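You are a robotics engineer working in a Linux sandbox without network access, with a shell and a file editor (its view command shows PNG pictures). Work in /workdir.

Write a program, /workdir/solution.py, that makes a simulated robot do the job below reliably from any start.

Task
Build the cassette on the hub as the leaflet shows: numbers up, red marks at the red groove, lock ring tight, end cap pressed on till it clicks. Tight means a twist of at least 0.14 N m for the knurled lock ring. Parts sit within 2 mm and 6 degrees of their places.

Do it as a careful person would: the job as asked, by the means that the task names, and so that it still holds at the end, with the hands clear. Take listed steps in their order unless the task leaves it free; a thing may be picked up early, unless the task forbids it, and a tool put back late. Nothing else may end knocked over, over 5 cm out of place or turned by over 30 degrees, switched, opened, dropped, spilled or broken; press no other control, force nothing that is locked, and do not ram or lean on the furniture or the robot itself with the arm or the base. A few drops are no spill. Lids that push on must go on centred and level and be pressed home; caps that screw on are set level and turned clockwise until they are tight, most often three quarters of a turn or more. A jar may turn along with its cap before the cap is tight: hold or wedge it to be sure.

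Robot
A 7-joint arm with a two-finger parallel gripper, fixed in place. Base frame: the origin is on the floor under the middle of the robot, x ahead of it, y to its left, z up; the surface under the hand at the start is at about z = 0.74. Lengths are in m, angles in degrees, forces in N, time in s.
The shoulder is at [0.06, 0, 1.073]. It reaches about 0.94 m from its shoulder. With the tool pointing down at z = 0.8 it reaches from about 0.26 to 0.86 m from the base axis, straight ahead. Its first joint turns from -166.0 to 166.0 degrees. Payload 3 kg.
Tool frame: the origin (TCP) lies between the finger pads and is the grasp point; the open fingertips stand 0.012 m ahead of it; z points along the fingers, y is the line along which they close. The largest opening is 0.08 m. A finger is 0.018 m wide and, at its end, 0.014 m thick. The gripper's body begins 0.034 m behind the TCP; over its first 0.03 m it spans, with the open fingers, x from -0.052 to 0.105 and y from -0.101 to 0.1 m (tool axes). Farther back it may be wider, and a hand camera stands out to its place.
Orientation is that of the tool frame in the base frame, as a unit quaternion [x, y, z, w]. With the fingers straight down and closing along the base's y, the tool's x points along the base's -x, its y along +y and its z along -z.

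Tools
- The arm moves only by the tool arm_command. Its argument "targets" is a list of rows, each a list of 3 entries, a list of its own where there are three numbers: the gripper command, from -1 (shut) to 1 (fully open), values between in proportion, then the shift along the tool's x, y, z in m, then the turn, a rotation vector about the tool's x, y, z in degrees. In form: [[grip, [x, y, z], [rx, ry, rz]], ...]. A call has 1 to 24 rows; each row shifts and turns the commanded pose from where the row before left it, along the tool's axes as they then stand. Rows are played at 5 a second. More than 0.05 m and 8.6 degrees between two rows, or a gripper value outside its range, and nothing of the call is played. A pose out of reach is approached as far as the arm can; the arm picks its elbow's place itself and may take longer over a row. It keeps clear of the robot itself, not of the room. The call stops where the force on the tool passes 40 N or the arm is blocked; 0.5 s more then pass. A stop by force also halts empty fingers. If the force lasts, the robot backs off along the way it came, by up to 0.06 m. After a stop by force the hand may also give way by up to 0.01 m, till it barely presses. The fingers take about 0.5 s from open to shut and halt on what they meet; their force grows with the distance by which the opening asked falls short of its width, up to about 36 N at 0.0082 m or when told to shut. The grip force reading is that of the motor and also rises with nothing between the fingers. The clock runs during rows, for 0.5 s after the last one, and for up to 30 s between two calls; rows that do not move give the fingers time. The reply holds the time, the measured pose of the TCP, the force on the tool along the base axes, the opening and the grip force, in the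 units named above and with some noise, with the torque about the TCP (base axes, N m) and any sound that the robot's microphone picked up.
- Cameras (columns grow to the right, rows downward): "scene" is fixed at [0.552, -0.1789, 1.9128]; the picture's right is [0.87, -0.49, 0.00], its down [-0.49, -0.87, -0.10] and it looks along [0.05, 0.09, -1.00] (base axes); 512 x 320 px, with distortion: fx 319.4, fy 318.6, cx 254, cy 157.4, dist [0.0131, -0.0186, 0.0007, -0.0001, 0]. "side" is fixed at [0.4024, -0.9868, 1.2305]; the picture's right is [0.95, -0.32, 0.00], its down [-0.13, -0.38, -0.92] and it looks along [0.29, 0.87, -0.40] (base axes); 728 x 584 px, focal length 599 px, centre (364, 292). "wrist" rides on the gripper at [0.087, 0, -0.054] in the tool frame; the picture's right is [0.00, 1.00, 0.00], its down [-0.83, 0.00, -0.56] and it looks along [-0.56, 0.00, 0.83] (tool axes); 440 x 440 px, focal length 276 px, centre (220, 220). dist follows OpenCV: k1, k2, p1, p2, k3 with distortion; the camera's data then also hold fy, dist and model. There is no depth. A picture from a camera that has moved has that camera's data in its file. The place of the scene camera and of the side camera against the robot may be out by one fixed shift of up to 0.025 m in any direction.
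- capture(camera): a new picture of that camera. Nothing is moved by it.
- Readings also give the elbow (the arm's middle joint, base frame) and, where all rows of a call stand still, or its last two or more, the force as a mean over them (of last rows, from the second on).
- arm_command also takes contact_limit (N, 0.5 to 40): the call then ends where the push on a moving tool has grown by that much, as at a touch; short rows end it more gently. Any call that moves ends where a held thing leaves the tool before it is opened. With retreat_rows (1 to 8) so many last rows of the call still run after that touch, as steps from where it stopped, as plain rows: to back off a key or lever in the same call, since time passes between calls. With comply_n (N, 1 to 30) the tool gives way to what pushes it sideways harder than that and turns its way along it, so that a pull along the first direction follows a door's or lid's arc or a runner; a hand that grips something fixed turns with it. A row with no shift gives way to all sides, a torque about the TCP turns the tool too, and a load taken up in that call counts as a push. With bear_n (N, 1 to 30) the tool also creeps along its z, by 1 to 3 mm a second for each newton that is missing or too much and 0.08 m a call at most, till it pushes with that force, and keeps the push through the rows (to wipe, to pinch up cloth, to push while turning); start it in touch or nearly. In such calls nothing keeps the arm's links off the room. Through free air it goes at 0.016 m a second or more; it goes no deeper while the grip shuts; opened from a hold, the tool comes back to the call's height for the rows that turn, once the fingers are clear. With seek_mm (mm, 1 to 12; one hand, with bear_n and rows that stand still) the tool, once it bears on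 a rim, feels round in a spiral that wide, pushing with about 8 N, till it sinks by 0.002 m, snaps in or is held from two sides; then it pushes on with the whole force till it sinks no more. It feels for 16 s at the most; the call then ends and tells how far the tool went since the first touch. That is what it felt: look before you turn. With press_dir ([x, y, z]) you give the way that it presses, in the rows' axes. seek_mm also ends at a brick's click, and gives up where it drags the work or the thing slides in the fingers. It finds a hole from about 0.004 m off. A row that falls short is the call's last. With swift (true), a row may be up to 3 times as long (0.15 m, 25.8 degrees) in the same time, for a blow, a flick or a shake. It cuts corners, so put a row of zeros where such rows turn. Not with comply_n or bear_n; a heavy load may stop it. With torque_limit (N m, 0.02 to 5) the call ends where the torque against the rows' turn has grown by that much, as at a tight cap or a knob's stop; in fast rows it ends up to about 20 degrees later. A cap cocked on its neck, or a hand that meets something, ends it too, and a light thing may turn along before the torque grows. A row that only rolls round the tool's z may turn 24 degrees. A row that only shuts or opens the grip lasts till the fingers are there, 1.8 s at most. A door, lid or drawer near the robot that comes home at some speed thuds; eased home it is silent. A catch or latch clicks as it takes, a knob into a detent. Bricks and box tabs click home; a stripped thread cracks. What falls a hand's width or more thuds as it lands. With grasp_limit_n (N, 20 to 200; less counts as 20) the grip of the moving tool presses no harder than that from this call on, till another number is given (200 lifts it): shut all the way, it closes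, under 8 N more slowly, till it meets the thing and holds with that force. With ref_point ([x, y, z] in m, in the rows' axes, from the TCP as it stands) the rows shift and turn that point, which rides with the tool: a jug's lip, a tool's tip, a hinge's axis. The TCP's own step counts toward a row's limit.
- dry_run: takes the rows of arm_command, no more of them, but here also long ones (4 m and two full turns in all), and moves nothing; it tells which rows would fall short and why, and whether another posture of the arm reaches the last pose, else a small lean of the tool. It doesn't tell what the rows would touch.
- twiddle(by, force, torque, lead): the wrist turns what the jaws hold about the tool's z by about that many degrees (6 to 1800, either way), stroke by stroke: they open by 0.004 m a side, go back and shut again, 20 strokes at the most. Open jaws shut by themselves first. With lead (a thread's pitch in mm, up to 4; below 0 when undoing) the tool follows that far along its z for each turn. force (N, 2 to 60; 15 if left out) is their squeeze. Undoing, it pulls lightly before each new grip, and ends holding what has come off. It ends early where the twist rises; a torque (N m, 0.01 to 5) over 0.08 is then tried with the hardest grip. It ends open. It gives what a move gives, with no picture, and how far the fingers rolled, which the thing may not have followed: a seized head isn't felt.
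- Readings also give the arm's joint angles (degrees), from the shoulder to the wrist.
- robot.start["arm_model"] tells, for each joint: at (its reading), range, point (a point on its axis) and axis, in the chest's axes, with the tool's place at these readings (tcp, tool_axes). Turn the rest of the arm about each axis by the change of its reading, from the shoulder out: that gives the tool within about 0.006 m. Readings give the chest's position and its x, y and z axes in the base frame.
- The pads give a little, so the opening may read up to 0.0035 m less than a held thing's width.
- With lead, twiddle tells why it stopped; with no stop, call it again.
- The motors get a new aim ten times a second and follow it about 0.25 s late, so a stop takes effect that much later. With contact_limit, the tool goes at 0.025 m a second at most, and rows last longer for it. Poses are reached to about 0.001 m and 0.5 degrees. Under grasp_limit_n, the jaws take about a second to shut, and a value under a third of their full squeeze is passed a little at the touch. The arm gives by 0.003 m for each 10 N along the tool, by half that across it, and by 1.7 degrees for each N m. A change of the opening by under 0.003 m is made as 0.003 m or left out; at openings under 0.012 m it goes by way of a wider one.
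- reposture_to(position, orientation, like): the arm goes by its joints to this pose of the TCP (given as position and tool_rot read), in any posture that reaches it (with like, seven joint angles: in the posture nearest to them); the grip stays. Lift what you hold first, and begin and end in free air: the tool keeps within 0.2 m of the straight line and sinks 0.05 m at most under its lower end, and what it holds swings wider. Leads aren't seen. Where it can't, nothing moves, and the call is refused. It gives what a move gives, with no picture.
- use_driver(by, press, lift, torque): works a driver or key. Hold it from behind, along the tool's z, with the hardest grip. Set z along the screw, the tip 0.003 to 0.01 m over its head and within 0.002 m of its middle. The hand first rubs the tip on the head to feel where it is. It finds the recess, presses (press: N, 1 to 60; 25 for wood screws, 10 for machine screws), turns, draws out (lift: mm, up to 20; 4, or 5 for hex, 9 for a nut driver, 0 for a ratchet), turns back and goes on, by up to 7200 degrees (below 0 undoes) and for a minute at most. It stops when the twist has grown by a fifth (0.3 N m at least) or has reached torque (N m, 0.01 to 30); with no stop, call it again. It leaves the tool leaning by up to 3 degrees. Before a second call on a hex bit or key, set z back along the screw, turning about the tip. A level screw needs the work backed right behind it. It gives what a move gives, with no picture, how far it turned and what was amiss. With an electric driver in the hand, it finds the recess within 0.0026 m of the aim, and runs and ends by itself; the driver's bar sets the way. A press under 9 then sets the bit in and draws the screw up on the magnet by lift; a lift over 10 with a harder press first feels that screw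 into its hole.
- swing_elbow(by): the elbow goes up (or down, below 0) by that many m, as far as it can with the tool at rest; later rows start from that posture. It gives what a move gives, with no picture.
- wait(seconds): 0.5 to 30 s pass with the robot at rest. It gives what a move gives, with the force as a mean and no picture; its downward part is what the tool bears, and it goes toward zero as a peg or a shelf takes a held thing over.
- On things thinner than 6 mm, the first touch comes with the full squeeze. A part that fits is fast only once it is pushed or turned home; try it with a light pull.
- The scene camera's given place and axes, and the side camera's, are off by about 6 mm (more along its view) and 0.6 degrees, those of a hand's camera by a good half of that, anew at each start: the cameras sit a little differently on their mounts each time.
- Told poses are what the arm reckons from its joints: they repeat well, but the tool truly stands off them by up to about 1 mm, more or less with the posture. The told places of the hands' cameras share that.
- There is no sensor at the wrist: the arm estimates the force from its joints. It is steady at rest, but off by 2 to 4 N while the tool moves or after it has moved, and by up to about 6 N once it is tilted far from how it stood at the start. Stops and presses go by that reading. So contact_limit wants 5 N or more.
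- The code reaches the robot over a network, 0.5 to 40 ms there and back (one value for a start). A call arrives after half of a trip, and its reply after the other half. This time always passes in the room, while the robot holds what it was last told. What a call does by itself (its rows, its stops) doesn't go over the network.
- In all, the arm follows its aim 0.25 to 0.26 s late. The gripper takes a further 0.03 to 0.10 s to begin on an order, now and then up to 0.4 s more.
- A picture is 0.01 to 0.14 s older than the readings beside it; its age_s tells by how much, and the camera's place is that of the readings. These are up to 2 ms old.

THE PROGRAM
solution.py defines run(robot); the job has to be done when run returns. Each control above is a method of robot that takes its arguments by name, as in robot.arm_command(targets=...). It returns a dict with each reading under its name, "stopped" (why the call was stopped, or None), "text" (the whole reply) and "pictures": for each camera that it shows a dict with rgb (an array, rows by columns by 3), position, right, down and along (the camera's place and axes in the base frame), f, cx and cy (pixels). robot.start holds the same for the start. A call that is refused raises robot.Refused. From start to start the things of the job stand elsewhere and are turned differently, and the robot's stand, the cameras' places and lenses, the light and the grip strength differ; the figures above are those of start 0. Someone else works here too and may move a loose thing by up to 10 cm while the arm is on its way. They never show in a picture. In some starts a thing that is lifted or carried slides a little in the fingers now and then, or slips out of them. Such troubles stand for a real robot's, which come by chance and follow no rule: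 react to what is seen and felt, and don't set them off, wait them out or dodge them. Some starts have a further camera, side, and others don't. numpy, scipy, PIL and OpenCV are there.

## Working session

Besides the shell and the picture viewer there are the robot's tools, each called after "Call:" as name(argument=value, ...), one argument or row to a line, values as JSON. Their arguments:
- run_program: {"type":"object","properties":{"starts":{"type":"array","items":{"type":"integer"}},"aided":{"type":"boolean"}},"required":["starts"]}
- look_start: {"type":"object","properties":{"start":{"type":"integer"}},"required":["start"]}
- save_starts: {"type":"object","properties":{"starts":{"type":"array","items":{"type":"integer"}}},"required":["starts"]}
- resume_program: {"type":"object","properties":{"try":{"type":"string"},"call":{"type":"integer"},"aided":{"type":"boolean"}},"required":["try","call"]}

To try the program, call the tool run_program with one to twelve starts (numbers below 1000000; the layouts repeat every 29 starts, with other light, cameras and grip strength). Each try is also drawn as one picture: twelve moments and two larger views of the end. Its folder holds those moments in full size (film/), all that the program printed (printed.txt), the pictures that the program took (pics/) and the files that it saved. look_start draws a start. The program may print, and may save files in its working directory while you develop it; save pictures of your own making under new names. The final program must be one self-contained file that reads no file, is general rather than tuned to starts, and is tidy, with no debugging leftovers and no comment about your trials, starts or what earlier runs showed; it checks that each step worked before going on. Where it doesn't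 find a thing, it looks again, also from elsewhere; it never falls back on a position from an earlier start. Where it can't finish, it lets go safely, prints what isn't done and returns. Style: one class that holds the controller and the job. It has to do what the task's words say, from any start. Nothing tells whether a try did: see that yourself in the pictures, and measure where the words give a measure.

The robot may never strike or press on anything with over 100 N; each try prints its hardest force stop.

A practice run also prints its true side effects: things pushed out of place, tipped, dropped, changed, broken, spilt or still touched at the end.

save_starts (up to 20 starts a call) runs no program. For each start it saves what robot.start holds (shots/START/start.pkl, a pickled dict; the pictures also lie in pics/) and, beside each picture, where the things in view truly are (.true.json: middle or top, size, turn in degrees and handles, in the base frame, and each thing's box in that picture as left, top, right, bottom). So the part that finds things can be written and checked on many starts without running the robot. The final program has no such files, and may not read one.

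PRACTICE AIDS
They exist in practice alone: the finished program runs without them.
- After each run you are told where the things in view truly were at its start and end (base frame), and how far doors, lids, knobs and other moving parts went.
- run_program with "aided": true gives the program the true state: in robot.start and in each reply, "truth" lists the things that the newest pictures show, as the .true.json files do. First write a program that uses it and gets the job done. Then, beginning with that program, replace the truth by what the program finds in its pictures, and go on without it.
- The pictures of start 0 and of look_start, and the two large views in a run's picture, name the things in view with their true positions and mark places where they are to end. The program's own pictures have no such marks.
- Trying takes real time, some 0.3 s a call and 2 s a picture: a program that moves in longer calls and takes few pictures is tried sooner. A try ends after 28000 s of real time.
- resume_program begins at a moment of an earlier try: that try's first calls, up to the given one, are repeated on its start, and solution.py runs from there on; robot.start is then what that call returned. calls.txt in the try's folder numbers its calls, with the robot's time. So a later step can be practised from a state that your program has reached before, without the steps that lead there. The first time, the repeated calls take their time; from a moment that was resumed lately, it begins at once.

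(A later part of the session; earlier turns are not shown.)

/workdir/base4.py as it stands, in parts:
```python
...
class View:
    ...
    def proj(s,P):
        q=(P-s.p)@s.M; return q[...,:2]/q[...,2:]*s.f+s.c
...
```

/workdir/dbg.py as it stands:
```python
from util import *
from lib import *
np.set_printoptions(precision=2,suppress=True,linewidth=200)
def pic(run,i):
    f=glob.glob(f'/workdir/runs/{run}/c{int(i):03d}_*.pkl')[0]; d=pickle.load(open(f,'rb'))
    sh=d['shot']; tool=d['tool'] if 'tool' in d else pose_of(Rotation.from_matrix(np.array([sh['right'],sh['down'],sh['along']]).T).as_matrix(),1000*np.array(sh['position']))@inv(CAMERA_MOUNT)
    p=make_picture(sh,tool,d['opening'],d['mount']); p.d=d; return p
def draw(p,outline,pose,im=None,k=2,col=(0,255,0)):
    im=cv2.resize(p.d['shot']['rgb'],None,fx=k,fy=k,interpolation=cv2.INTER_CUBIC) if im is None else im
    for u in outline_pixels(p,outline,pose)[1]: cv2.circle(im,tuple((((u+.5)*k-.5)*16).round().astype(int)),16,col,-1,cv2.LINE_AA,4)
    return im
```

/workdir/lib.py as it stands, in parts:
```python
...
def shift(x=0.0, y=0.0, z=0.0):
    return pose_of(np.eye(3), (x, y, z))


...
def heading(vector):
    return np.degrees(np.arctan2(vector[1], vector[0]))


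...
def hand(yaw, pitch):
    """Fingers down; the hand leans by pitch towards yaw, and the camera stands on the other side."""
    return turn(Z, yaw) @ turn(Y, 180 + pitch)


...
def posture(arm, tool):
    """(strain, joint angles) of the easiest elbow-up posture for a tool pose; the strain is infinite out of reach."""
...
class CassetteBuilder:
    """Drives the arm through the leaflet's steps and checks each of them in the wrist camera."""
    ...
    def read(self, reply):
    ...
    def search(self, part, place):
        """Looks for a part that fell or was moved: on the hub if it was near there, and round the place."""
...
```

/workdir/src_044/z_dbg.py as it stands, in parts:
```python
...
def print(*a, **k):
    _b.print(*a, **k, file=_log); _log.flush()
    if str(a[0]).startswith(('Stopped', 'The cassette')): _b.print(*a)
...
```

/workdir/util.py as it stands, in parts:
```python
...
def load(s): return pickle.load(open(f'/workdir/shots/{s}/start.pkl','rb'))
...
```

View /workdir/tmp/v.png

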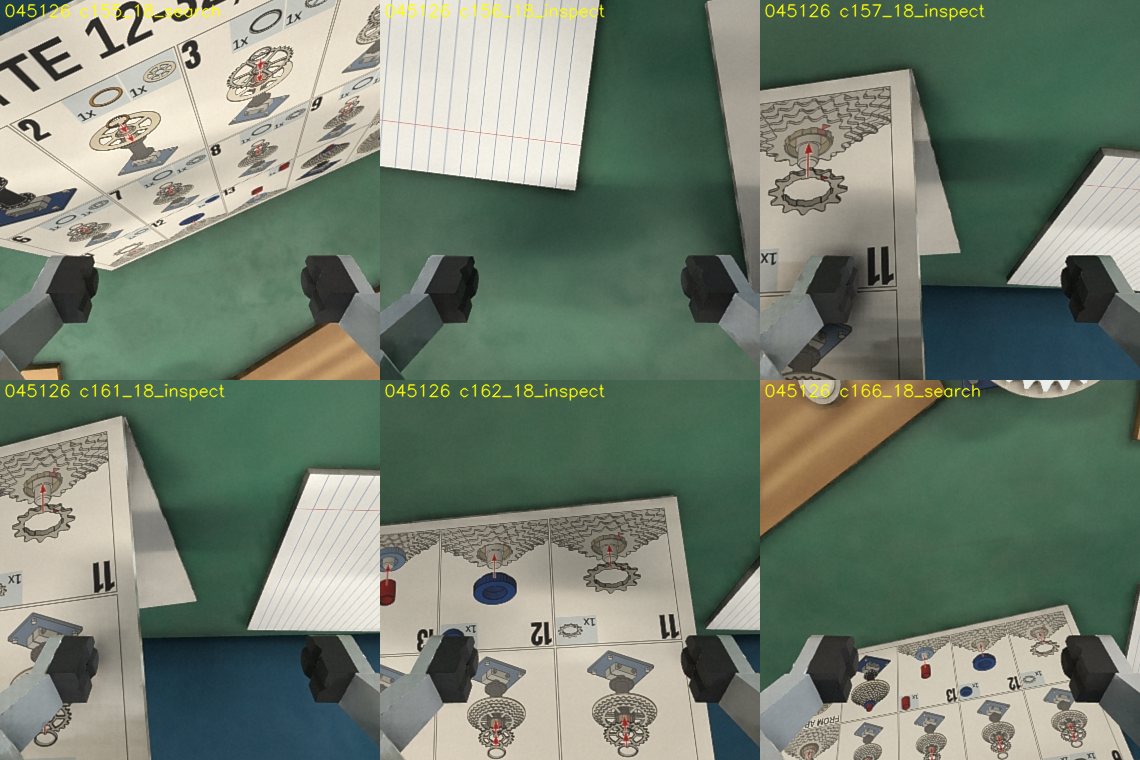

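View /workdir/runs/045_start126/film.png

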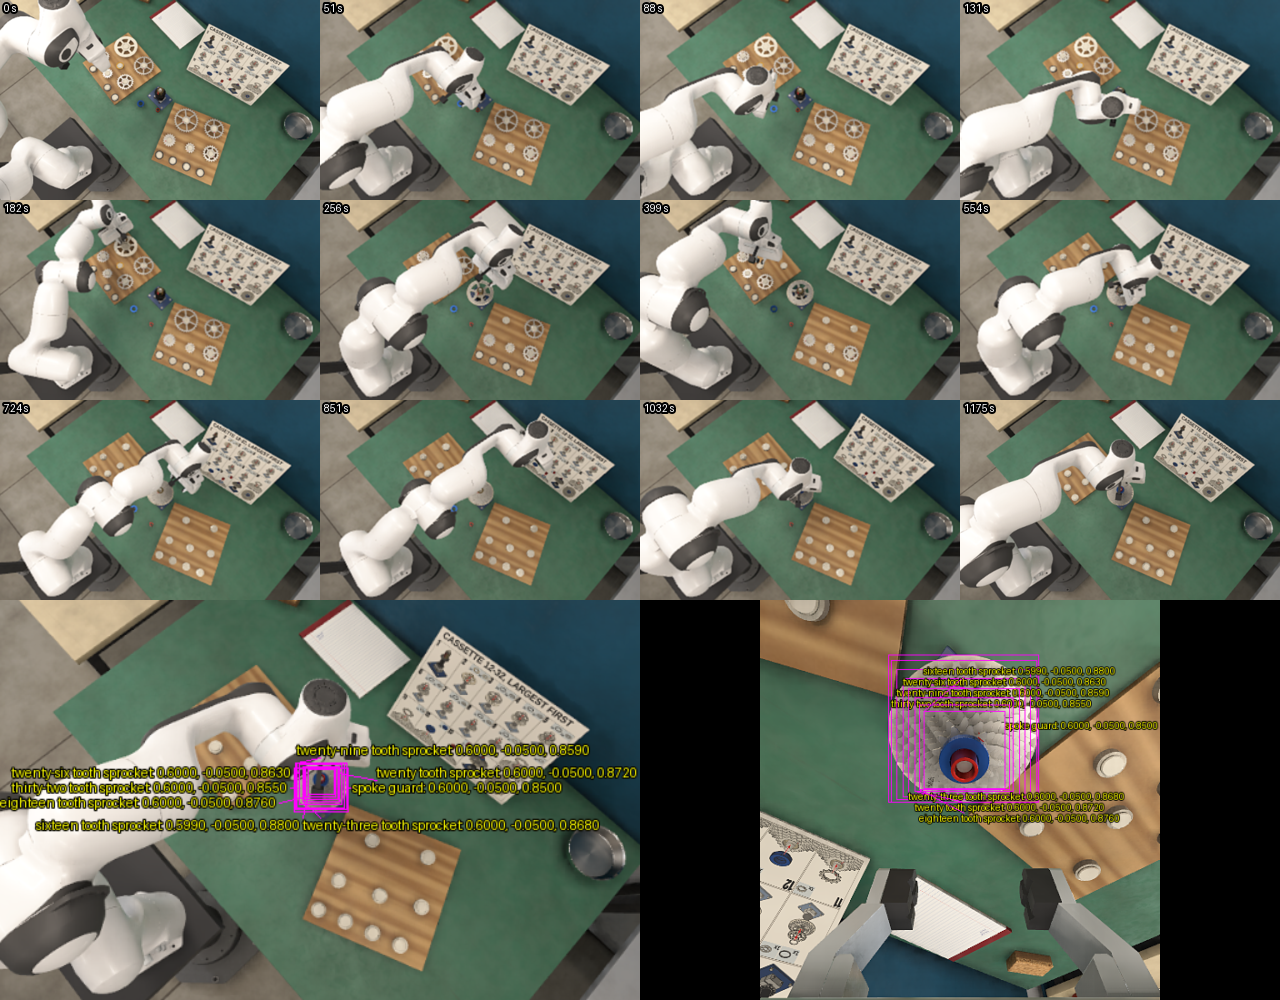

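```bash
cd /workdir && ls shots | tr '\n' ' '; ls shots/0 shots/0/pics; python3 - <<'E'
import json,glob
for f in sorted(glob.glob('shots/0/pics/*.true.json')):
    d=json.load(open(f)); print(f, type(d), [t.get('name') for t in (d if isinstance(d,list) else d.get('things',d))][:40] if not isinstance(d,dict) else list(d)[:40])
E
cat util.py | head -30; python3 - <<'E'
from dbg import *
ims=[]
for s in range(0,29):
    st=load(s); ims.append(st['pictures']['scene']['rgb'])
rows=[np.hstack([cv2.resize(i,(384,240),interpolation=cv2.INTER_AREA) for i in (ims+[ims[0]*0])[k:k+5]]) for k in range(0,30,5)]
cv2.imwrite('tmp/v.png',np.vstack(rows)[...,::-1])
E
```

```text
0 1 10 11 12 13 14 15 16 17 18 19 2 20 21 22 23 24 25 26 27 28 3 4 5 6 7 8 9 shots/0:
pics
start.pkl

shots/0/pics:
000_scene.json
000_scene.png
000_scene.true.json
000_side.json
000_side.png
000_side.true.json
000_wrist.json
000_wrist.png
000_wrist.true.json
shots/0/pics/000_scene.true.json <class 'dict'> ['time_s', 'things']
shots/0/pics/000_side.true.json <class 'dict'> ['time_s', 'things']
shots/0/pics/000_wrist.true.json <class 'dict'> ['time_s', 'things']
import pickle, json, numpy as np, cv2
def load(s): return pickle.load(open(f'/workdir/shots/{s}/start.pkl','rb'))
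def save(name,rgb,scale=1,interp=cv2.INTER_CUBIC):
    if scale!=1: rgb=cv2.resize(rgb,None,fx=scale,fy=scale,interpolation=interp)
    cv2.imwrite(f'/workdir/tmp/{name}.png',rgb[...,::-1] if rgb.ndim==3 else rgb)
np.set_printoptions(precision=4,suppress=True,linewidth=200)
def ray(c,uv):
    uv=np.atleast_2d(np.array(uv,float))
    K=np.array([[c['f'],0,c['cx']],[0,c.get('fy',c['f']),c['cy']],[0,0,1]])
    n=cv2.undistortPoints(uv[:,None],K,np.array(c.get('dist',np.zeros(5)),float))[:,0]
    d=n[:,:1]*c['right']+n[:,1:]*c['down']+c['along']
    return d/np.linalg.norm(d,axis=1,keepdims=True)
def tri(obs):
    A=np.zeros((3,3));b=np.zeros(3)
    for c,uv in obs:
        d=ray(c,uv)[0];M=np.eye(3)-np.outer(d,d);A+=M;b+=M@c['position']
    return np.linalg.solve(A,b)
def onz(c,uv,z):
    d=ray(c,uv); return c['position']+d*((z-c['position'][2])/d[:,2])[:,None]
def proj(c,P):
    P=np.asarray(P,float)-c['position']
    x=P@c['right'];y=P@c['down'];z=P@c['along']
    x=x/z;y=y/z
    if 'dist' in c:
        k1,k2,p1,p2,k3=c['dist'];r=x*x+y*y;q=1+k1*r+k2*r*r+k3*r**3
        x,y=x*q+2*p1*x*y+p2*(r+2*x*x),y*q+p1*(r+2*y*y)+2*p2*x*y
    return np.stack([c['f']*x+c['cx'],c.get('fy',c['f'])*y+c['cy']],-1)
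def ortho(c,xy,z,half,res):
    n=int(round(2*half/res)); g=(np.arange(n)-(n-1)/2)*res
    X,Y=np.meshgrid(g,-g)
```

View /workdir/tmp/v.png

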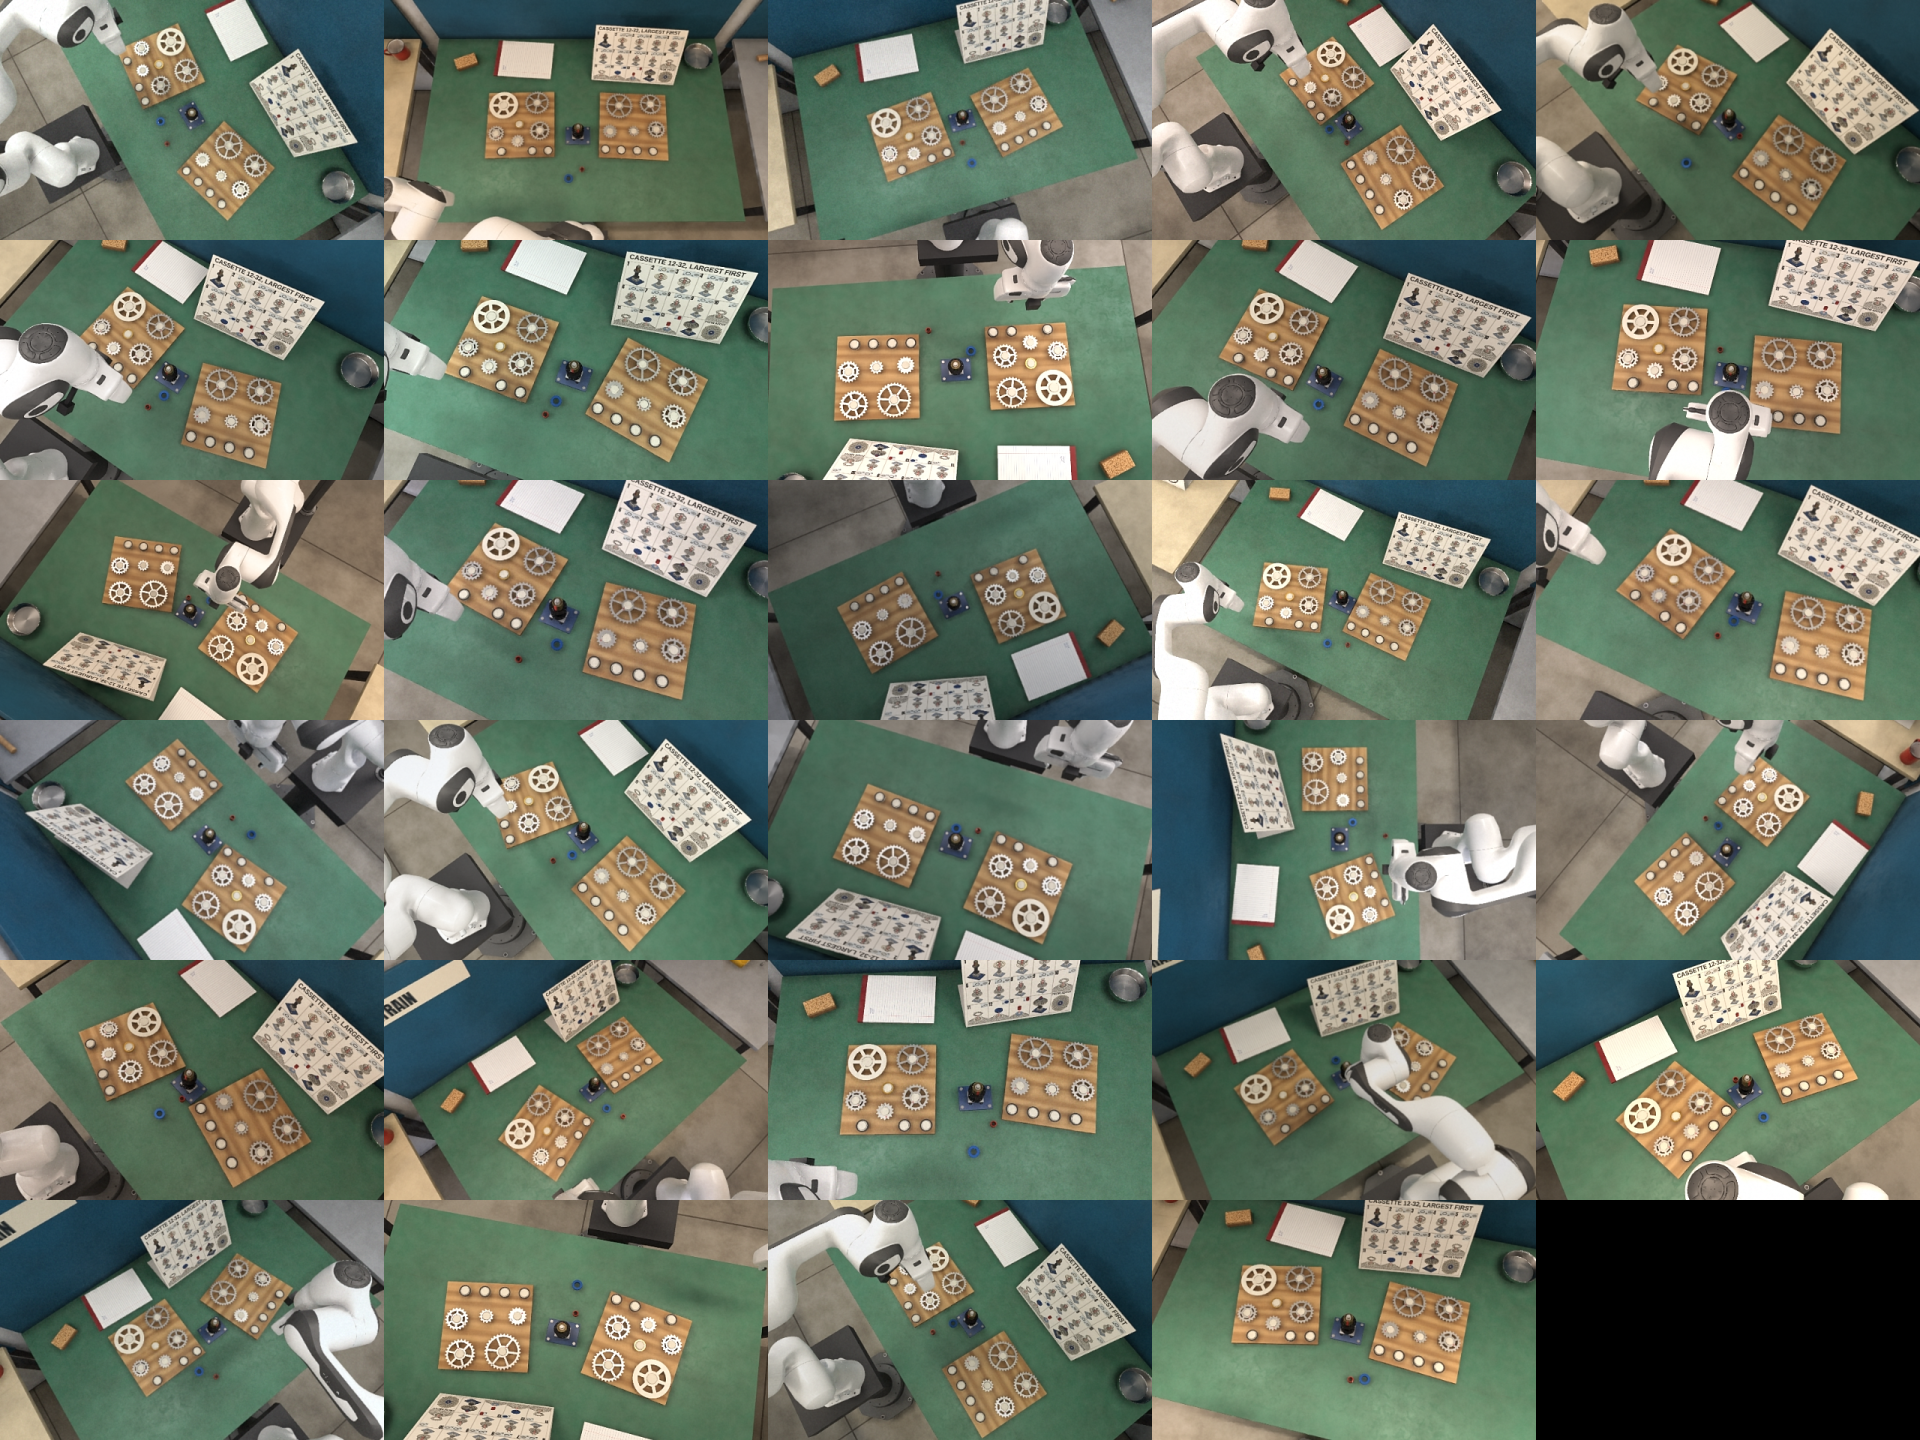

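```bash
cd /workdir && python3 - <<'E'
from dbg import *
import re
hubs={}
for f in glob.glob('runs/04*_start*/log.txt')+glob.glob('runs/03*_start*/log.txt'):
    m=re.search(r'hub \[ *([-\d.]+) +([-\d.]+) +([-\d.]+) *\] groove',open(f).read())
    if m: hubs[int(f.split('start')[1].split('/')[0])%29]=np.array([float(m[1]),float(m[2])])
print(len(hubs))
ims=[]
for s in sorted(hubs):
    c=load(s)['pictures']['scene']; c={k:(np.array(v) if isinstance(v,list) else v) for k,v in c.items()}
    xs=np.arange(450,-500,-4.); ys=np.arange(560,-560,-4.)
    P=np.dstack(np.broadcast_arrays(xs[:,None]+hubs[s][0],ys[None]+hubs[s][1],740.))/1000
    uv=proj(c,P).astype(np.float32); im=cv2.remap(c['rgb'],uv,None,cv2.INTER_LINEAR)
    for x,col in ((200,(255,255,0)),(250,(255,0,0)),(-350,(0,255,255))): im[int((450-x)/4),::2]=col
    cv2.putText(im,'%d %d'%(s,hubs[s][0]),(2,232),0,0.4,(255,255,0),1); ims.append(im)
ims+=[ims[0]*0]*(30-len(ims))
cv2.imwrite('tmp/v.png',np.vstack([np.hstack(ims[k:k+6]) for k in range(0,30,6)])[...,::-1])
E
```

```text
29
```

View /workdir/tmp/v.png

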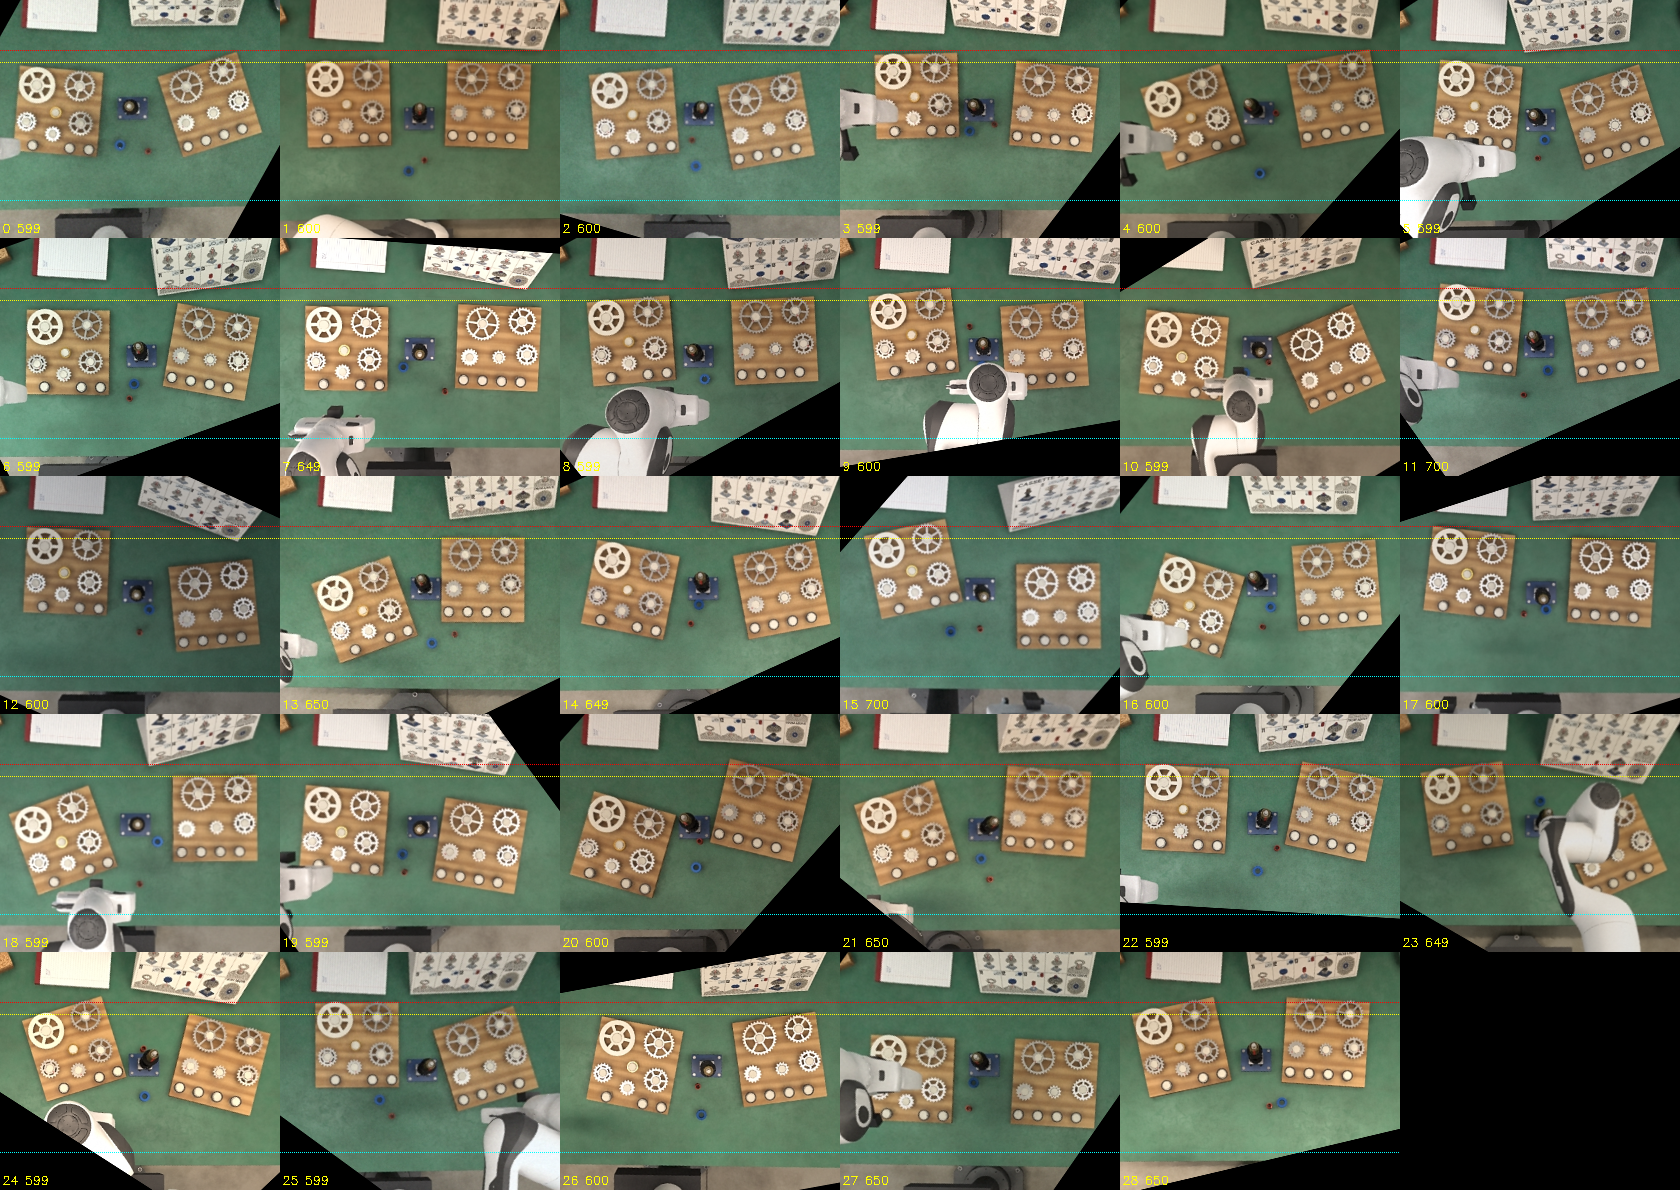

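```bash
cd /workdir && python3 - <<'E'
from dbg import *
for s in list(range(124,136)):
    for f in sorted(glob.glob(f'runs/045_start{s}/c*_18_*.pkl')):
        if 'is_seated' in f or 'over_axle' in f:
            d=pickle.load(open(f,'rb')); print(s,f[-22:],np.round(d['joints']),'yaw %.0f'%heading(-d['tool'][:3,0]))
E
awk '/^\* lock/,/^\* end/' runs/045_start130/log.txt | sed 's/  */ /g' | grep -E "tw |SHORT|STOP|ring at" | cut -c1-150; grep -c SHORT runs/045*/log.txt
```

```text
124 /c154_18_over_axle.pkl [ -8.  10.   3. 127.  -2.  44. -44.] yaw 40
124 /c155_18_is_seated.pkl [ -8.   9.   3. 128.  -1.  43. -45.] yaw 40
125 /c165_18_over_axle.pkl [ -4.   9.   4. 128.  -1.  43. -45.] yaw 45
125 /c166_18_is_seated.pkl [ -5.   9.   6. 128.  -1.  42. -43.] yaw 44
126 /c179_18_over_axle.pkl [ -8.   9.   3. 128.  -1.  43. -44.] yaw 39
126 /c180_18_is_seated.pkl [ -8.   9.   3. 128.  -1.  43. -44.] yaw 40
127 /c185_18_over_axle.pkl [ -8.  24.   9. 105.  -5.  52. -41.] yaw 45
127 /c186_18_is_seated.pkl [ -6.  24.   7. 106.  -3.  50. -34.] yaw 36
128 /c161_18_over_axle.pkl [-23.  11.  13. 126.  -4.  44. -42.] yaw 34
128 /c162_18_is_seated.pkl [-11.  10.   0. 127.   0.  43. -37.] yaw 26
129 /c159_18_over_axle.pkl [-10.  20.  -4. 113.   1.  48. -46.] yaw 31
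129 /c160_18_is_seated.pkl [ 15.  22. -31. 113.  15.  48. -31.] yaw 6
130 /c162_18_over_axle.pkl [-21.  19.   7. 113.  -4.  48. -42.] yaw 31
130 /c163_18_is_seated.pkl [ 25.  25. -42. 112.  22.  50. -58.] yaw 29
131 /c149_18_over_axle.pkl [-23.  28.  11. 101.  -7.  53. -41.] yaw 32
131 /c150_18_is_seated.pkl [-13.  27.  -0. 101.   0.  52. -23.] yaw 9
133 /c171_18_over_axle.pkl [-10.   9.   5. 128.  -2.  44. -44.] yaw 40
133 /c172_18_is_seated.pkl [ -5.   9.  -0. 128.   0.  43. -16.] yaw 11
134 /c172_18_over_axle.pkl [-13.   9.   8. 128.  -2.  42. -43.] yaw 39
134 /c173_18_is_seated.pkl [ -9.   9.   3. 128.  -0.  43. -44.] yaw 39
135 /c170_18_over_axle.pkl [-14.  10.   4. 126.  -2.  44. -43.] yaw 34
135 /c171_18_is_seated.pkl [-12.  10.   1. 126.  -0.  43. -44.] yaw 34
 ring at [-0.2 -0.2 15.9] [-2.4, 2.4, 3.4]
 tw [-0.5 -0. 11. ] 360.0
 SHORT [ 52. 82. -90. 108. 83. 88. 119.] clock: 711.2
 tw [ 0.1 -0.1 8.2] 360.0
 tw [-0.4 -0.1 8.5] 360.0
 SHORT [ 52. 83. -90. 108. 83. 88. 119.] clock: 773.9
 tw [-0.4 0.1 6.6] 360.0
 tw [-0.4 -0.5 8.1] 360.0
 SHORT [ 52. 82. -90. 108. 82. 87. 119.] clock: 836.4
 STOP the grip shut on nothing [ 649.3 -147.7 900.1] [0.4, 0.8, -0.4]
 tw [-1.3 2.4 5.8] 340.0
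 STOP the twist at the wrist rose to the torque asked for [ 650.4 -149.7 904.3] [0.7, 1.4, -0.1]
 tw [-0.2 0.4 10. ] 28.0
 STOP the twist at the wrist rose to the torque asked for [ 650.1 -150.3 904.3] [1.1, 2.0, 0.0]
 tw [-0.5 -0.2 10. ] 0.0
runs/045_start124/log.txt:0
runs/045_start125/log.txt:0
runs/045_start126/log.txt:1
runs/045_start127/log.txt:0
runs/045_start128/log.txt:0
runs/045_start129/log.txt:2
runs/045_start130/log.txt:3
runs/045_start131/log.txt:0
runs/045_start132/log.txt:0
runs/045_start133/log.txt:0
runs/045_start134/log.txt:0
runs/045_start135/log.txt:15
```

```bash
cd /workdir && python3 - <<'E'
from dbg import *
import re
class R: start=load(135%29)
b=CassetteBuilder(R)
for r in (270,290,310,330,350):
    for pitch in (0,-20,15,30):
        print(r,pitch,[ (lambda s,j:(round(s,1),None if j is None else int(j[3])))(*posture(b.arm,shift(60+r,0,z)@hand(0 if pitch<=0 else 180,pitch))) for z in (762,820,870,920,979)])
# flat pick-ups
rows=[]
for f in glob.glob('runs/04[2-5]_start*/log.txt'):
    t=open(f).read()
    for m in re.finditer(r'grip (.*?) cost \S+ depth (\S+) room \S+ \S+ yaw \S+ pitch (\S+)\n(.*?)(held|take failed|grip )',t,re.S):
        if float(m[2])>4: continue
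        h=re.search(r'hover \[ *(\S+) +(\S+) +([\d.]+) *\].*?lean (\S+)',m[4]); d=re.findall(r'down \[ *\S+ +\S+ +([-\d.]+) *\]',m[4])
        if h and d and float(h[4])<2 and float(h[3])<760: rows.append((m[1][:3],int(float(m[3])),float(h[3]),round(float(h[3])-float(m[2])+float(d[-1]),1),m[5]=='held'))
for r in sorted(rows): print(r)
E
```

```text
270 0 [(np.float64(1.6), 163), (inf, None), (inf, None), (inf, None), (inf, None)]
270 -20 [(inf, None), (inf, None), (inf, None), (inf, None), (inf, None)]
270 15 [(inf, None), (inf, None), (inf, None), (inf, None), (inf, None)]
270 30 [(inf, None), (inf, None), (inf, None), (inf, None), (inf, None)]
290 0 [(np.float64(1.6), 163), (inf, None), (inf, None), (inf, None), (np.float64(0.8), 170)]
290 -20 [(inf, None), (inf, None), (inf, None), (inf, None), (inf, None)]
290 15 [(inf, None), (inf, None), (inf, None), (inf, None), (inf, None)]
290 30 [(inf, None), (inf, None), (inf, None), (inf, None), (inf, None)]
310 0 [(np.float64(1.4), 168), (inf, None), (inf, None), (inf, None), (np.float64(0.6), 167)]
310 -20 [(inf, None), (inf, None), (np.float64(1.3), 161), (inf, None), (inf, None)]
310 15 [(inf, None), (np.float64(1.9), 152), (inf, None), (inf, None), (inf, None)]
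310 30 [(inf, None), (inf, None), (inf, None), (inf, None), (inf, None)]
330 0 [(np.float64(1.4), 165), (np.float64(1.0), 168), (np.float64(0.7), 168), (np.float64(0.6), 167), (np.float64(0.5), 164)]
330 -20 [(inf, None), (inf, None), (np.float64(1.2), 162), (inf, None), (inf, None)]
330 15 [(np.float64(1.5), 170), (np.float64(1.2), 152), (inf, None), (inf, None), (inf, None)]
330 30 [(inf, None), (inf, None), (inf, None), (inf, None), (inf, None)]
350 0 [(np.float64(1.3), 161), (np.float64(0.7), 164), (np.float64(0.5), 165), (np.float64(0.5), 164), (np.float64(0.3), 161)]
350 -20 [(inf, None), (inf, None), (np.float64(1.2), 162), (inf, None), (inf, None)]
350 15 [(np.float64(1.2), 167), (np.float64(1.1), 153), (inf, None), (inf, None), (inf, None)]
350 30 [(inf, None), (inf, None), (inf, None), (inf, None), (inf, None)]
('12T', 2, 743.5, 740.6, True)
('12T', 43, 754.9, 752.3, True)
('14T', 30, 740.6, 740.1, False)
('14T', 30, 740.7, 740.0, True)
('14T', 30, 752.6, 752.6, True)
('14T', 30, 752.9, 752.7, False)
('14T', 30, 753.1, 752.6, False)
('14T', 30, 753.2, 752.7, True)
('14T', 30, 753.5, 752.7, True)
('14T', 43, 753.1, 752.9, False)
('18T', 43, 752.7, 752.2, True)
('18T', 43, 752.8, 752.3, True)
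('20T', 40, 753.4, 752.5, True)
('spa', 2, 742.5, 740.4, True)
('spa', 2, 754.5, 752.0, True)
('spa', 2, 754.6, 752.5, True)
('spa', 2, 755.0, 752.6, False)
('spa', 30, 754.9, 752.8, True)
('spa', 30, 755.2, 752.6, False)
('spa', 43, 743.9, 751.6, False)
('spa', 43, 744.2, 752.3, False)
('spa', 43, 744.4, 752.2, False)
```

```bash
cd /workdir && cat src/inject.txt inj.sh ed.py src/z_dbg.py; sed -n 1,85p src/a_geo.py
```

```text
# practice only: let parts fall at random moments of their carry, and go on after a failed step
ATTEMPTS = 9
_count = {}
_play = CassetteBuilder.play
def _pl(self, rows, **limits):
    load = self.load
    if load:
        if not hasattr(load, 'due'):
            key = (self.done, load.part.name); n = _count.get(key, 0)
            load.due = _rng.uniform(*WHEN) if _rng.random() < RATE(load.part) * (1 if n == 0 else 0.15) else np.inf
            _count[key] = n + 1
        if load.due < 0.2 * len(rows):
            n = max(0, min(int(load.due / 0.2), 21)); zero = [[0, 0, 0], [0, 0, 0]]
            shut, wide = float(np.clip(self.asked / 40 - 1, -1, 1)), min(1.0, (load.part.width + 5) / 40 - 1)
            rest = (rows[n:] + [zero] * 3)[:3]
            self.read(self.robot.arm_command(targets=[[shut, *r] for r in rows[:n]] + [[wide, *r] for r in rest]))
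            self.aim = self.tool
            print('    INJECT', load.part.name, (self.tool @ load.pose)[:3, 3].round())
            load.due = np.inf
            _play(self, [zero] * 3)
            self.reply['stopped'] = 'the held thing left the tool'
            return False
        load.due -= 0.2 * len(rows) + 0.5
    return _play(self, rows, **limits)
CassetteBuilder.play = _pl
def _build(self):
    import traceback
    self.get_bearings()
    for part in (LOCK_RING, END_CAP):
        self.begin(part)
        try: self.make_room(part)
        except Exception as e: print('Stopped:', e, traceback.format_exc() if type(e) is not RuntimeError else '')
    fails = 0
    while self.done < len(self.steps) and fails < 4:
        part, top = self.steps[self.done]
        print('*', part.name, self.reply['clock'])
        try:
            self.begin(part)
            (self.screw_on if part is LOCK_RING else self.press_on if part is END_CAP else self.stack)(part, top)
            self.done += 1
        except Exception as e:
            fails += 1
            print('Stopped:', e, traceback.format_exc() if type(e) is not RuntimeError else '')
            if self.load: self.put_back(part)
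            gap = 0 if part.tall else part.thickness
            self.steps = self.steps[:self.done] + [(p, t - gap * (not p.tall)) for p, t in self.steps[self.done + 1:]]
    print('The cassette run ends, failed steps:', fails)
    self.move(at_height(self.aim, max(self.aim[2, 3], TRAVEL + 40)))
def run(robot):
    global _rng
    _rng = np.random.default_rng([SEED, int(robot.start['pictures']['wrist']['rgb'].sum())])
    _build(CassetteBuilder(robot))
#!/bin/sh
# usage: inj.sh seed 'rate lambda' 'when list'
cd /workdir && python3 mk.py && printf '\nSEED = %s\nRATE = lambda part: %s\nWHEN = %s\n' "$1" "$2" "$3" >> solution.py && cat src/inject.txt >> solution.py && python3 -c "compile(open('solution.py').read(),'s','exec')"
def sub(f,a,b,n=1):
    p='/workdir/src/'+f.removeprefix('src/').removesuffix('.py')+'.py'; s=open(p).read(); assert s.count(a)>=1,(f,a[:60]); assert n!=1 or s.count(a)==1,('many',a[:60]); open(p,'w').write(s.replace(a,b))
def between(f,a,b,new):
    p='/workdir/src/'+f.removeprefix('src/').removesuffix('.py')+'.py'; s=open(p).read(); i=s.index(a); j=s.index(b,i+1) if b else len(s); open(p,'w').write(s[:i]+new+s[j:])


import pickle as _pk, sys as _sys, builtins as _b
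_log = open('log.txt', 'w')
def print(*a, **k):
    _b.print(*a, **k, file=_log); _log.flush()
    if str(a[0]).startswith(('Stopped', 'The cassette')): _b.print(*a)
np.set_printoptions(suppress=True, linewidth=200)
_n = [0]
def _shoot(self):
    rep = self.robot.capture(camera='wrist')
    f = _sys._getframe(1)
    while f.f_code.co_name in ('look', 'look_at'): f = f.f_back
    name = 'c%03d_%02d_%s' % (_n[0], self.done, f.f_code.co_name); _n[0] += 1
    _pk.dump(dict(shot=rep['pictures']['wrist'], opening=self.opening, tool=self.tool, mount=self.mount, hub=self.hub, truth=rep.get('truth'), joints=self.reply['joint angles']), open(name + '.pkl', 'wb'))
    print('      [%s]' % name[:4], end='')
    return rep['pictures']['wrist'], self.tool, self.opening
CassetteBuilder.shoot = _shoot
"""Builds the 12-32 cassette on its hub, guided by the wrist camera.

Lengths are in millimetres and angles in degrees; poses are 4 x 4 matrices.
A part's frame lies in the middle of its top face, with x towards its red mark.
The hub's frame lies in the middle of the splined body's rim, with x towards the red groove.
"""
from itertools import product
from types import SimpleNamespace as Record

import cv2
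import numpy as np
from scipy.ndimage import maximum_filter1d
from scipy.spatial.transform import Rotation

X, Y, Z = np.eye(3)
inv = np.linalg.inv
norm = np.linalg.norm


# ---------------------------------------------------------------- poses

def pose_of(rotation, place=(0, 0, 0)):
    pose = np.eye(4)
    pose[:3, :3], pose[:3, 3] = rotation, place
    return pose


def shift(x=0.0, y=0.0, z=0.0):
    return pose_of(np.eye(3), (x, y, z))


def turn(axis, angle=1.0):
    """A turn about an axis; without an angle, the axis is a rotation vector in degrees."""
    return pose_of(cv2.Rodrigues(np.radians(np.multiply(axis, angle), dtype=float))[0])


def turn_vector(pose):
    return Rotation.from_matrix(pose[:3, :3]).as_rotvec(degrees=True)


def apply(pose, points):
    return np.asarray(points, float) @ pose[:3, :3].T + pose[:3, 3]


def heading(vector):
    return np.degrees(np.arctan2(vector[1], vector[0]))


def lean(pose):
    """How far the pose's z stands from upright."""
    return np.degrees(np.arccos(min(pose[2, 2], 1.0)))


def wrap(angle):
    return (angle + 180) % 360 - 180


def level(place, yaw=0.0):
    return shift(*place) @ turn(Z, yaw)


def at_height(pose, z):
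    return shift(z=z - pose[2, 3]) @ pose


def hand(yaw, pitch):
    """Fingers down; the hand leans by pitch towards yaw, and the camera stands on the other side."""
    return turn(Z, yaw) @ turn(Y, 180 + pitch)


def pitch_for(up):
    """The hand's pitch at which a direction in the tool's axes points up."""
    return heading((-up[2], up[0]))


def gap(pose, other):
    """How far two poses are apart: millimetres plus degrees."""
    return norm((pose - other)[:3, 3]) + norm(turn_vector(inv(pose) @ other))


def between(start, goal, step, step_angle):
    """Poses along the straight way from start to goal, the goal included."""
    way, swing = goal[:3, 3] - start[:3, 3], turn_vector(inv(start) @ goal)
    count = int(max(1, np.ceil(norm(way) / step), np.ceil(norm(swing) / step_angle)))
    return [shift(*way * share) @ start @ turn(swing, share) for share in np.arange(1, count + 1) / count]
```

```bash
cd /workdir && python3 - <<'E'
from dbg import *
class R: start=load(135%29)
b=CassetteBuilder(R)
for r in (250,270,290,310):
    for yaw,pitch in ((0,15),(0,30),(0,42),(45,30),(90,30),(90,42),(180,-20)):
        print(r,yaw,pitch,[ (lambda s,j:(round(float(s),1),None if j is None else j[3:6].round().astype(int).tolist()))(*posture(b.arm,shift(60+r,0,z)@hand(yaw,pitch))) for z in (762,820,870,920,979)])
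print(posture(b.arm,shift(350,0,762)@hand(0,0)))
E
```

```text
250 0 15 [(0.9, [170, 0, 15]), (inf, None), (inf, None), (inf, None), (0.6, [167, 0, 68])]
250 0 30 [(0.3, [160, 0, 36]), (0.4, [162, 0, 47]), (0.4, [162, 0, 57]), (0.3, [161, 0, 67]), (0.2, [157, 0, 79])]
250 0 42 [(0.1, [152, 0, 50]), (0.1, [154, 0, 60]), (0.1, [154, 0, 68]), (0.1, [153, 0, 77]), (0.0, [150, 0, 88])]
250 45 30 [(0.4, [162, -35, 34]), (0.5, [166, -26, 43]), (0.6, [166, -21, 53]), (0.5, [165, -18, 64]), (0.4, [162, -16, 76])]
250 90 30 [(0.7, [166, -79, 30]), (inf, None), (inf, None), (inf, None), (inf, None)]
250 90 42 [(0.5, [163, -72, 43]), (0.8, [169, -61, 47]), (inf, None), (inf, None), (0.8, [170, -39, 73])]
250 180 -20 [(0.6, [167, 0, 22]), (0.7, [169, 0, 35]), (0.7, [169, 0, 47]), (0.6, [168, 0, 59]), (0.4, [164, 0, 71])]
270 0 15 [(0.7, [167, 0, 17]), (0.7, [169, 0, 30]), (0.7, [169, 0, 41]), (0.6, [168, 0, 53]), (0.4, [164, 0, 66])]
270 0 30 [(0.2, [157, 0, 38]), (0.2, [159, 0, 48]), (0.2, [159, 0, 57]), (0.2, [158, 0, 67]), (0.1, [154, 0, 78])]
270 0 42 [(0.0, [148, 0, 52]), (0.0, [150, 0, 61]), (0.0, [151, 0, 69]), (0.0, [150, 0, 78]), (0.0, [147, 0, 88])]
270 45 30 [(0.3, [159, -34, 35]), (0.4, [162, -26, 44]), (0.4, [163, -22, 53]), (0.4, [162, -19, 63]), (0.2, [159, -17, 74])]
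270 90 30 [(0.6, [163, -77, 31]), (0.8, [169, -61, 34]), (inf, None), (inf, None), (0.8, [170, -32, 63])]
270 90 42 [(0.4, [160, -71, 43]), (0.6, [166, -61, 47]), (0.7, [169, -52, 53]), (0.8, [169, -45, 61]), (0.7, [167, -40, 71])]
270 180 -20 [(0.4, [163, 0, 24]), (0.5, [166, 0, 36]), (0.5, [166, 0, 47]), (0.5, [164, 0, 58]), (0.3, [160, 0, 70])]
290 0 15 [(0.5, [163, 0, 19]), (0.5, [166, 0, 31]), (0.5, [166, 0, 42]), (0.5, [164, 0, 52]), (0.3, [161, 0, 65])]
290 0 30 [(0.1, [153, 0, 39]), (0.1, [155, 0, 49]), (0.1, [155, 0, 58]), (0.1, [154, 0, 67]), (0.1, [151, 0, 78])]
290 0 42 [(0.0, [144, 0, 55]), (0.0, [147, 0, 63]), (0.0, [147, 0, 70]), (0.0, [146, 0, 78]), (0.0, [143, 0, 88])]
290 45 30 [(0.2, [156, -32, 36]), (0.3, [159, -26, 45]), (0.3, [159, -22, 54]), (0.2, [158, -19, 63]), (0.2, [155, -17, 74])]
290 90 30 [(0.4, [160, -75, 31]), (0.6, [166, -60, 35]), (0.8, [169, -48, 41]), (0.8, [170, -39, 50]), (0.6, [167, -33, 61])]
290 90 42 [(0.3, [158, -70, 43]), (0.5, [163, -61, 47]), (0.6, [165, -53, 53]), (0.6, [166, -47, 60]), (0.5, [164, -42, 69])]
290 180 -20 [(0.3, [160, 0, 26]), (0.4, [162, 0, 37]), (0.4, [162, 0, 47]), (0.3, [161, 0, 57]), (0.2, [157, 0, 69])]
310 0 15 [(0.3, [160, 0, 21]), (0.4, [162, 0, 32]), (0.4, [162, 0, 42]), (0.3, [161, 0, 52]), (0.2, [157, 0, 64])]
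310 0 30 [(0.0, [150, 0, 41]), (0.1, [152, 0, 50]), (0.1, [152, 0, 59]), (0.0, [150, 0, 68]), (0.0, [147, 0, 78])]
310 0 42 [(0.0, [141, 0, 57]), (0.0, [143, 0, 64]), (0.0, [143, 0, 72]), (0.0, [142, 0, 79]), (0.0, [140, 0, 89])]
310 45 30 [(0.1, [153, -31, 38]), (0.2, [155, -25, 46]), (0.2, [156, -22, 54]), (0.1, [155, -19, 63]), (0.1, [152, -18, 73])]
310 90 30 [(0.3, [158, -73, 31]), (0.5, [163, -59, 35]), (0.6, [166, -48, 41]), (0.6, [166, -40, 49]), (0.5, [164, -34, 60])]
310 90 42 [(0.2, [155, -69, 44]), (0.4, [160, -61, 48]), (0.4, [162, -54, 53]), (0.5, [163, -48, 59]), (0.4, [161, -43, 68])]
310 180 -20 [(0.2, [157, 0, 28]), (0.2, [159, 0, 38]), (0.2, [159, 0, 48]), (0.2, [157, 0, 57]), (0.1, [154, 0, 68])]
(np.float64(1.5555833279519442), array([-16.74,  16.39,   0.  , 163.6 , -72.21,   0.  ,  55.45]))
```

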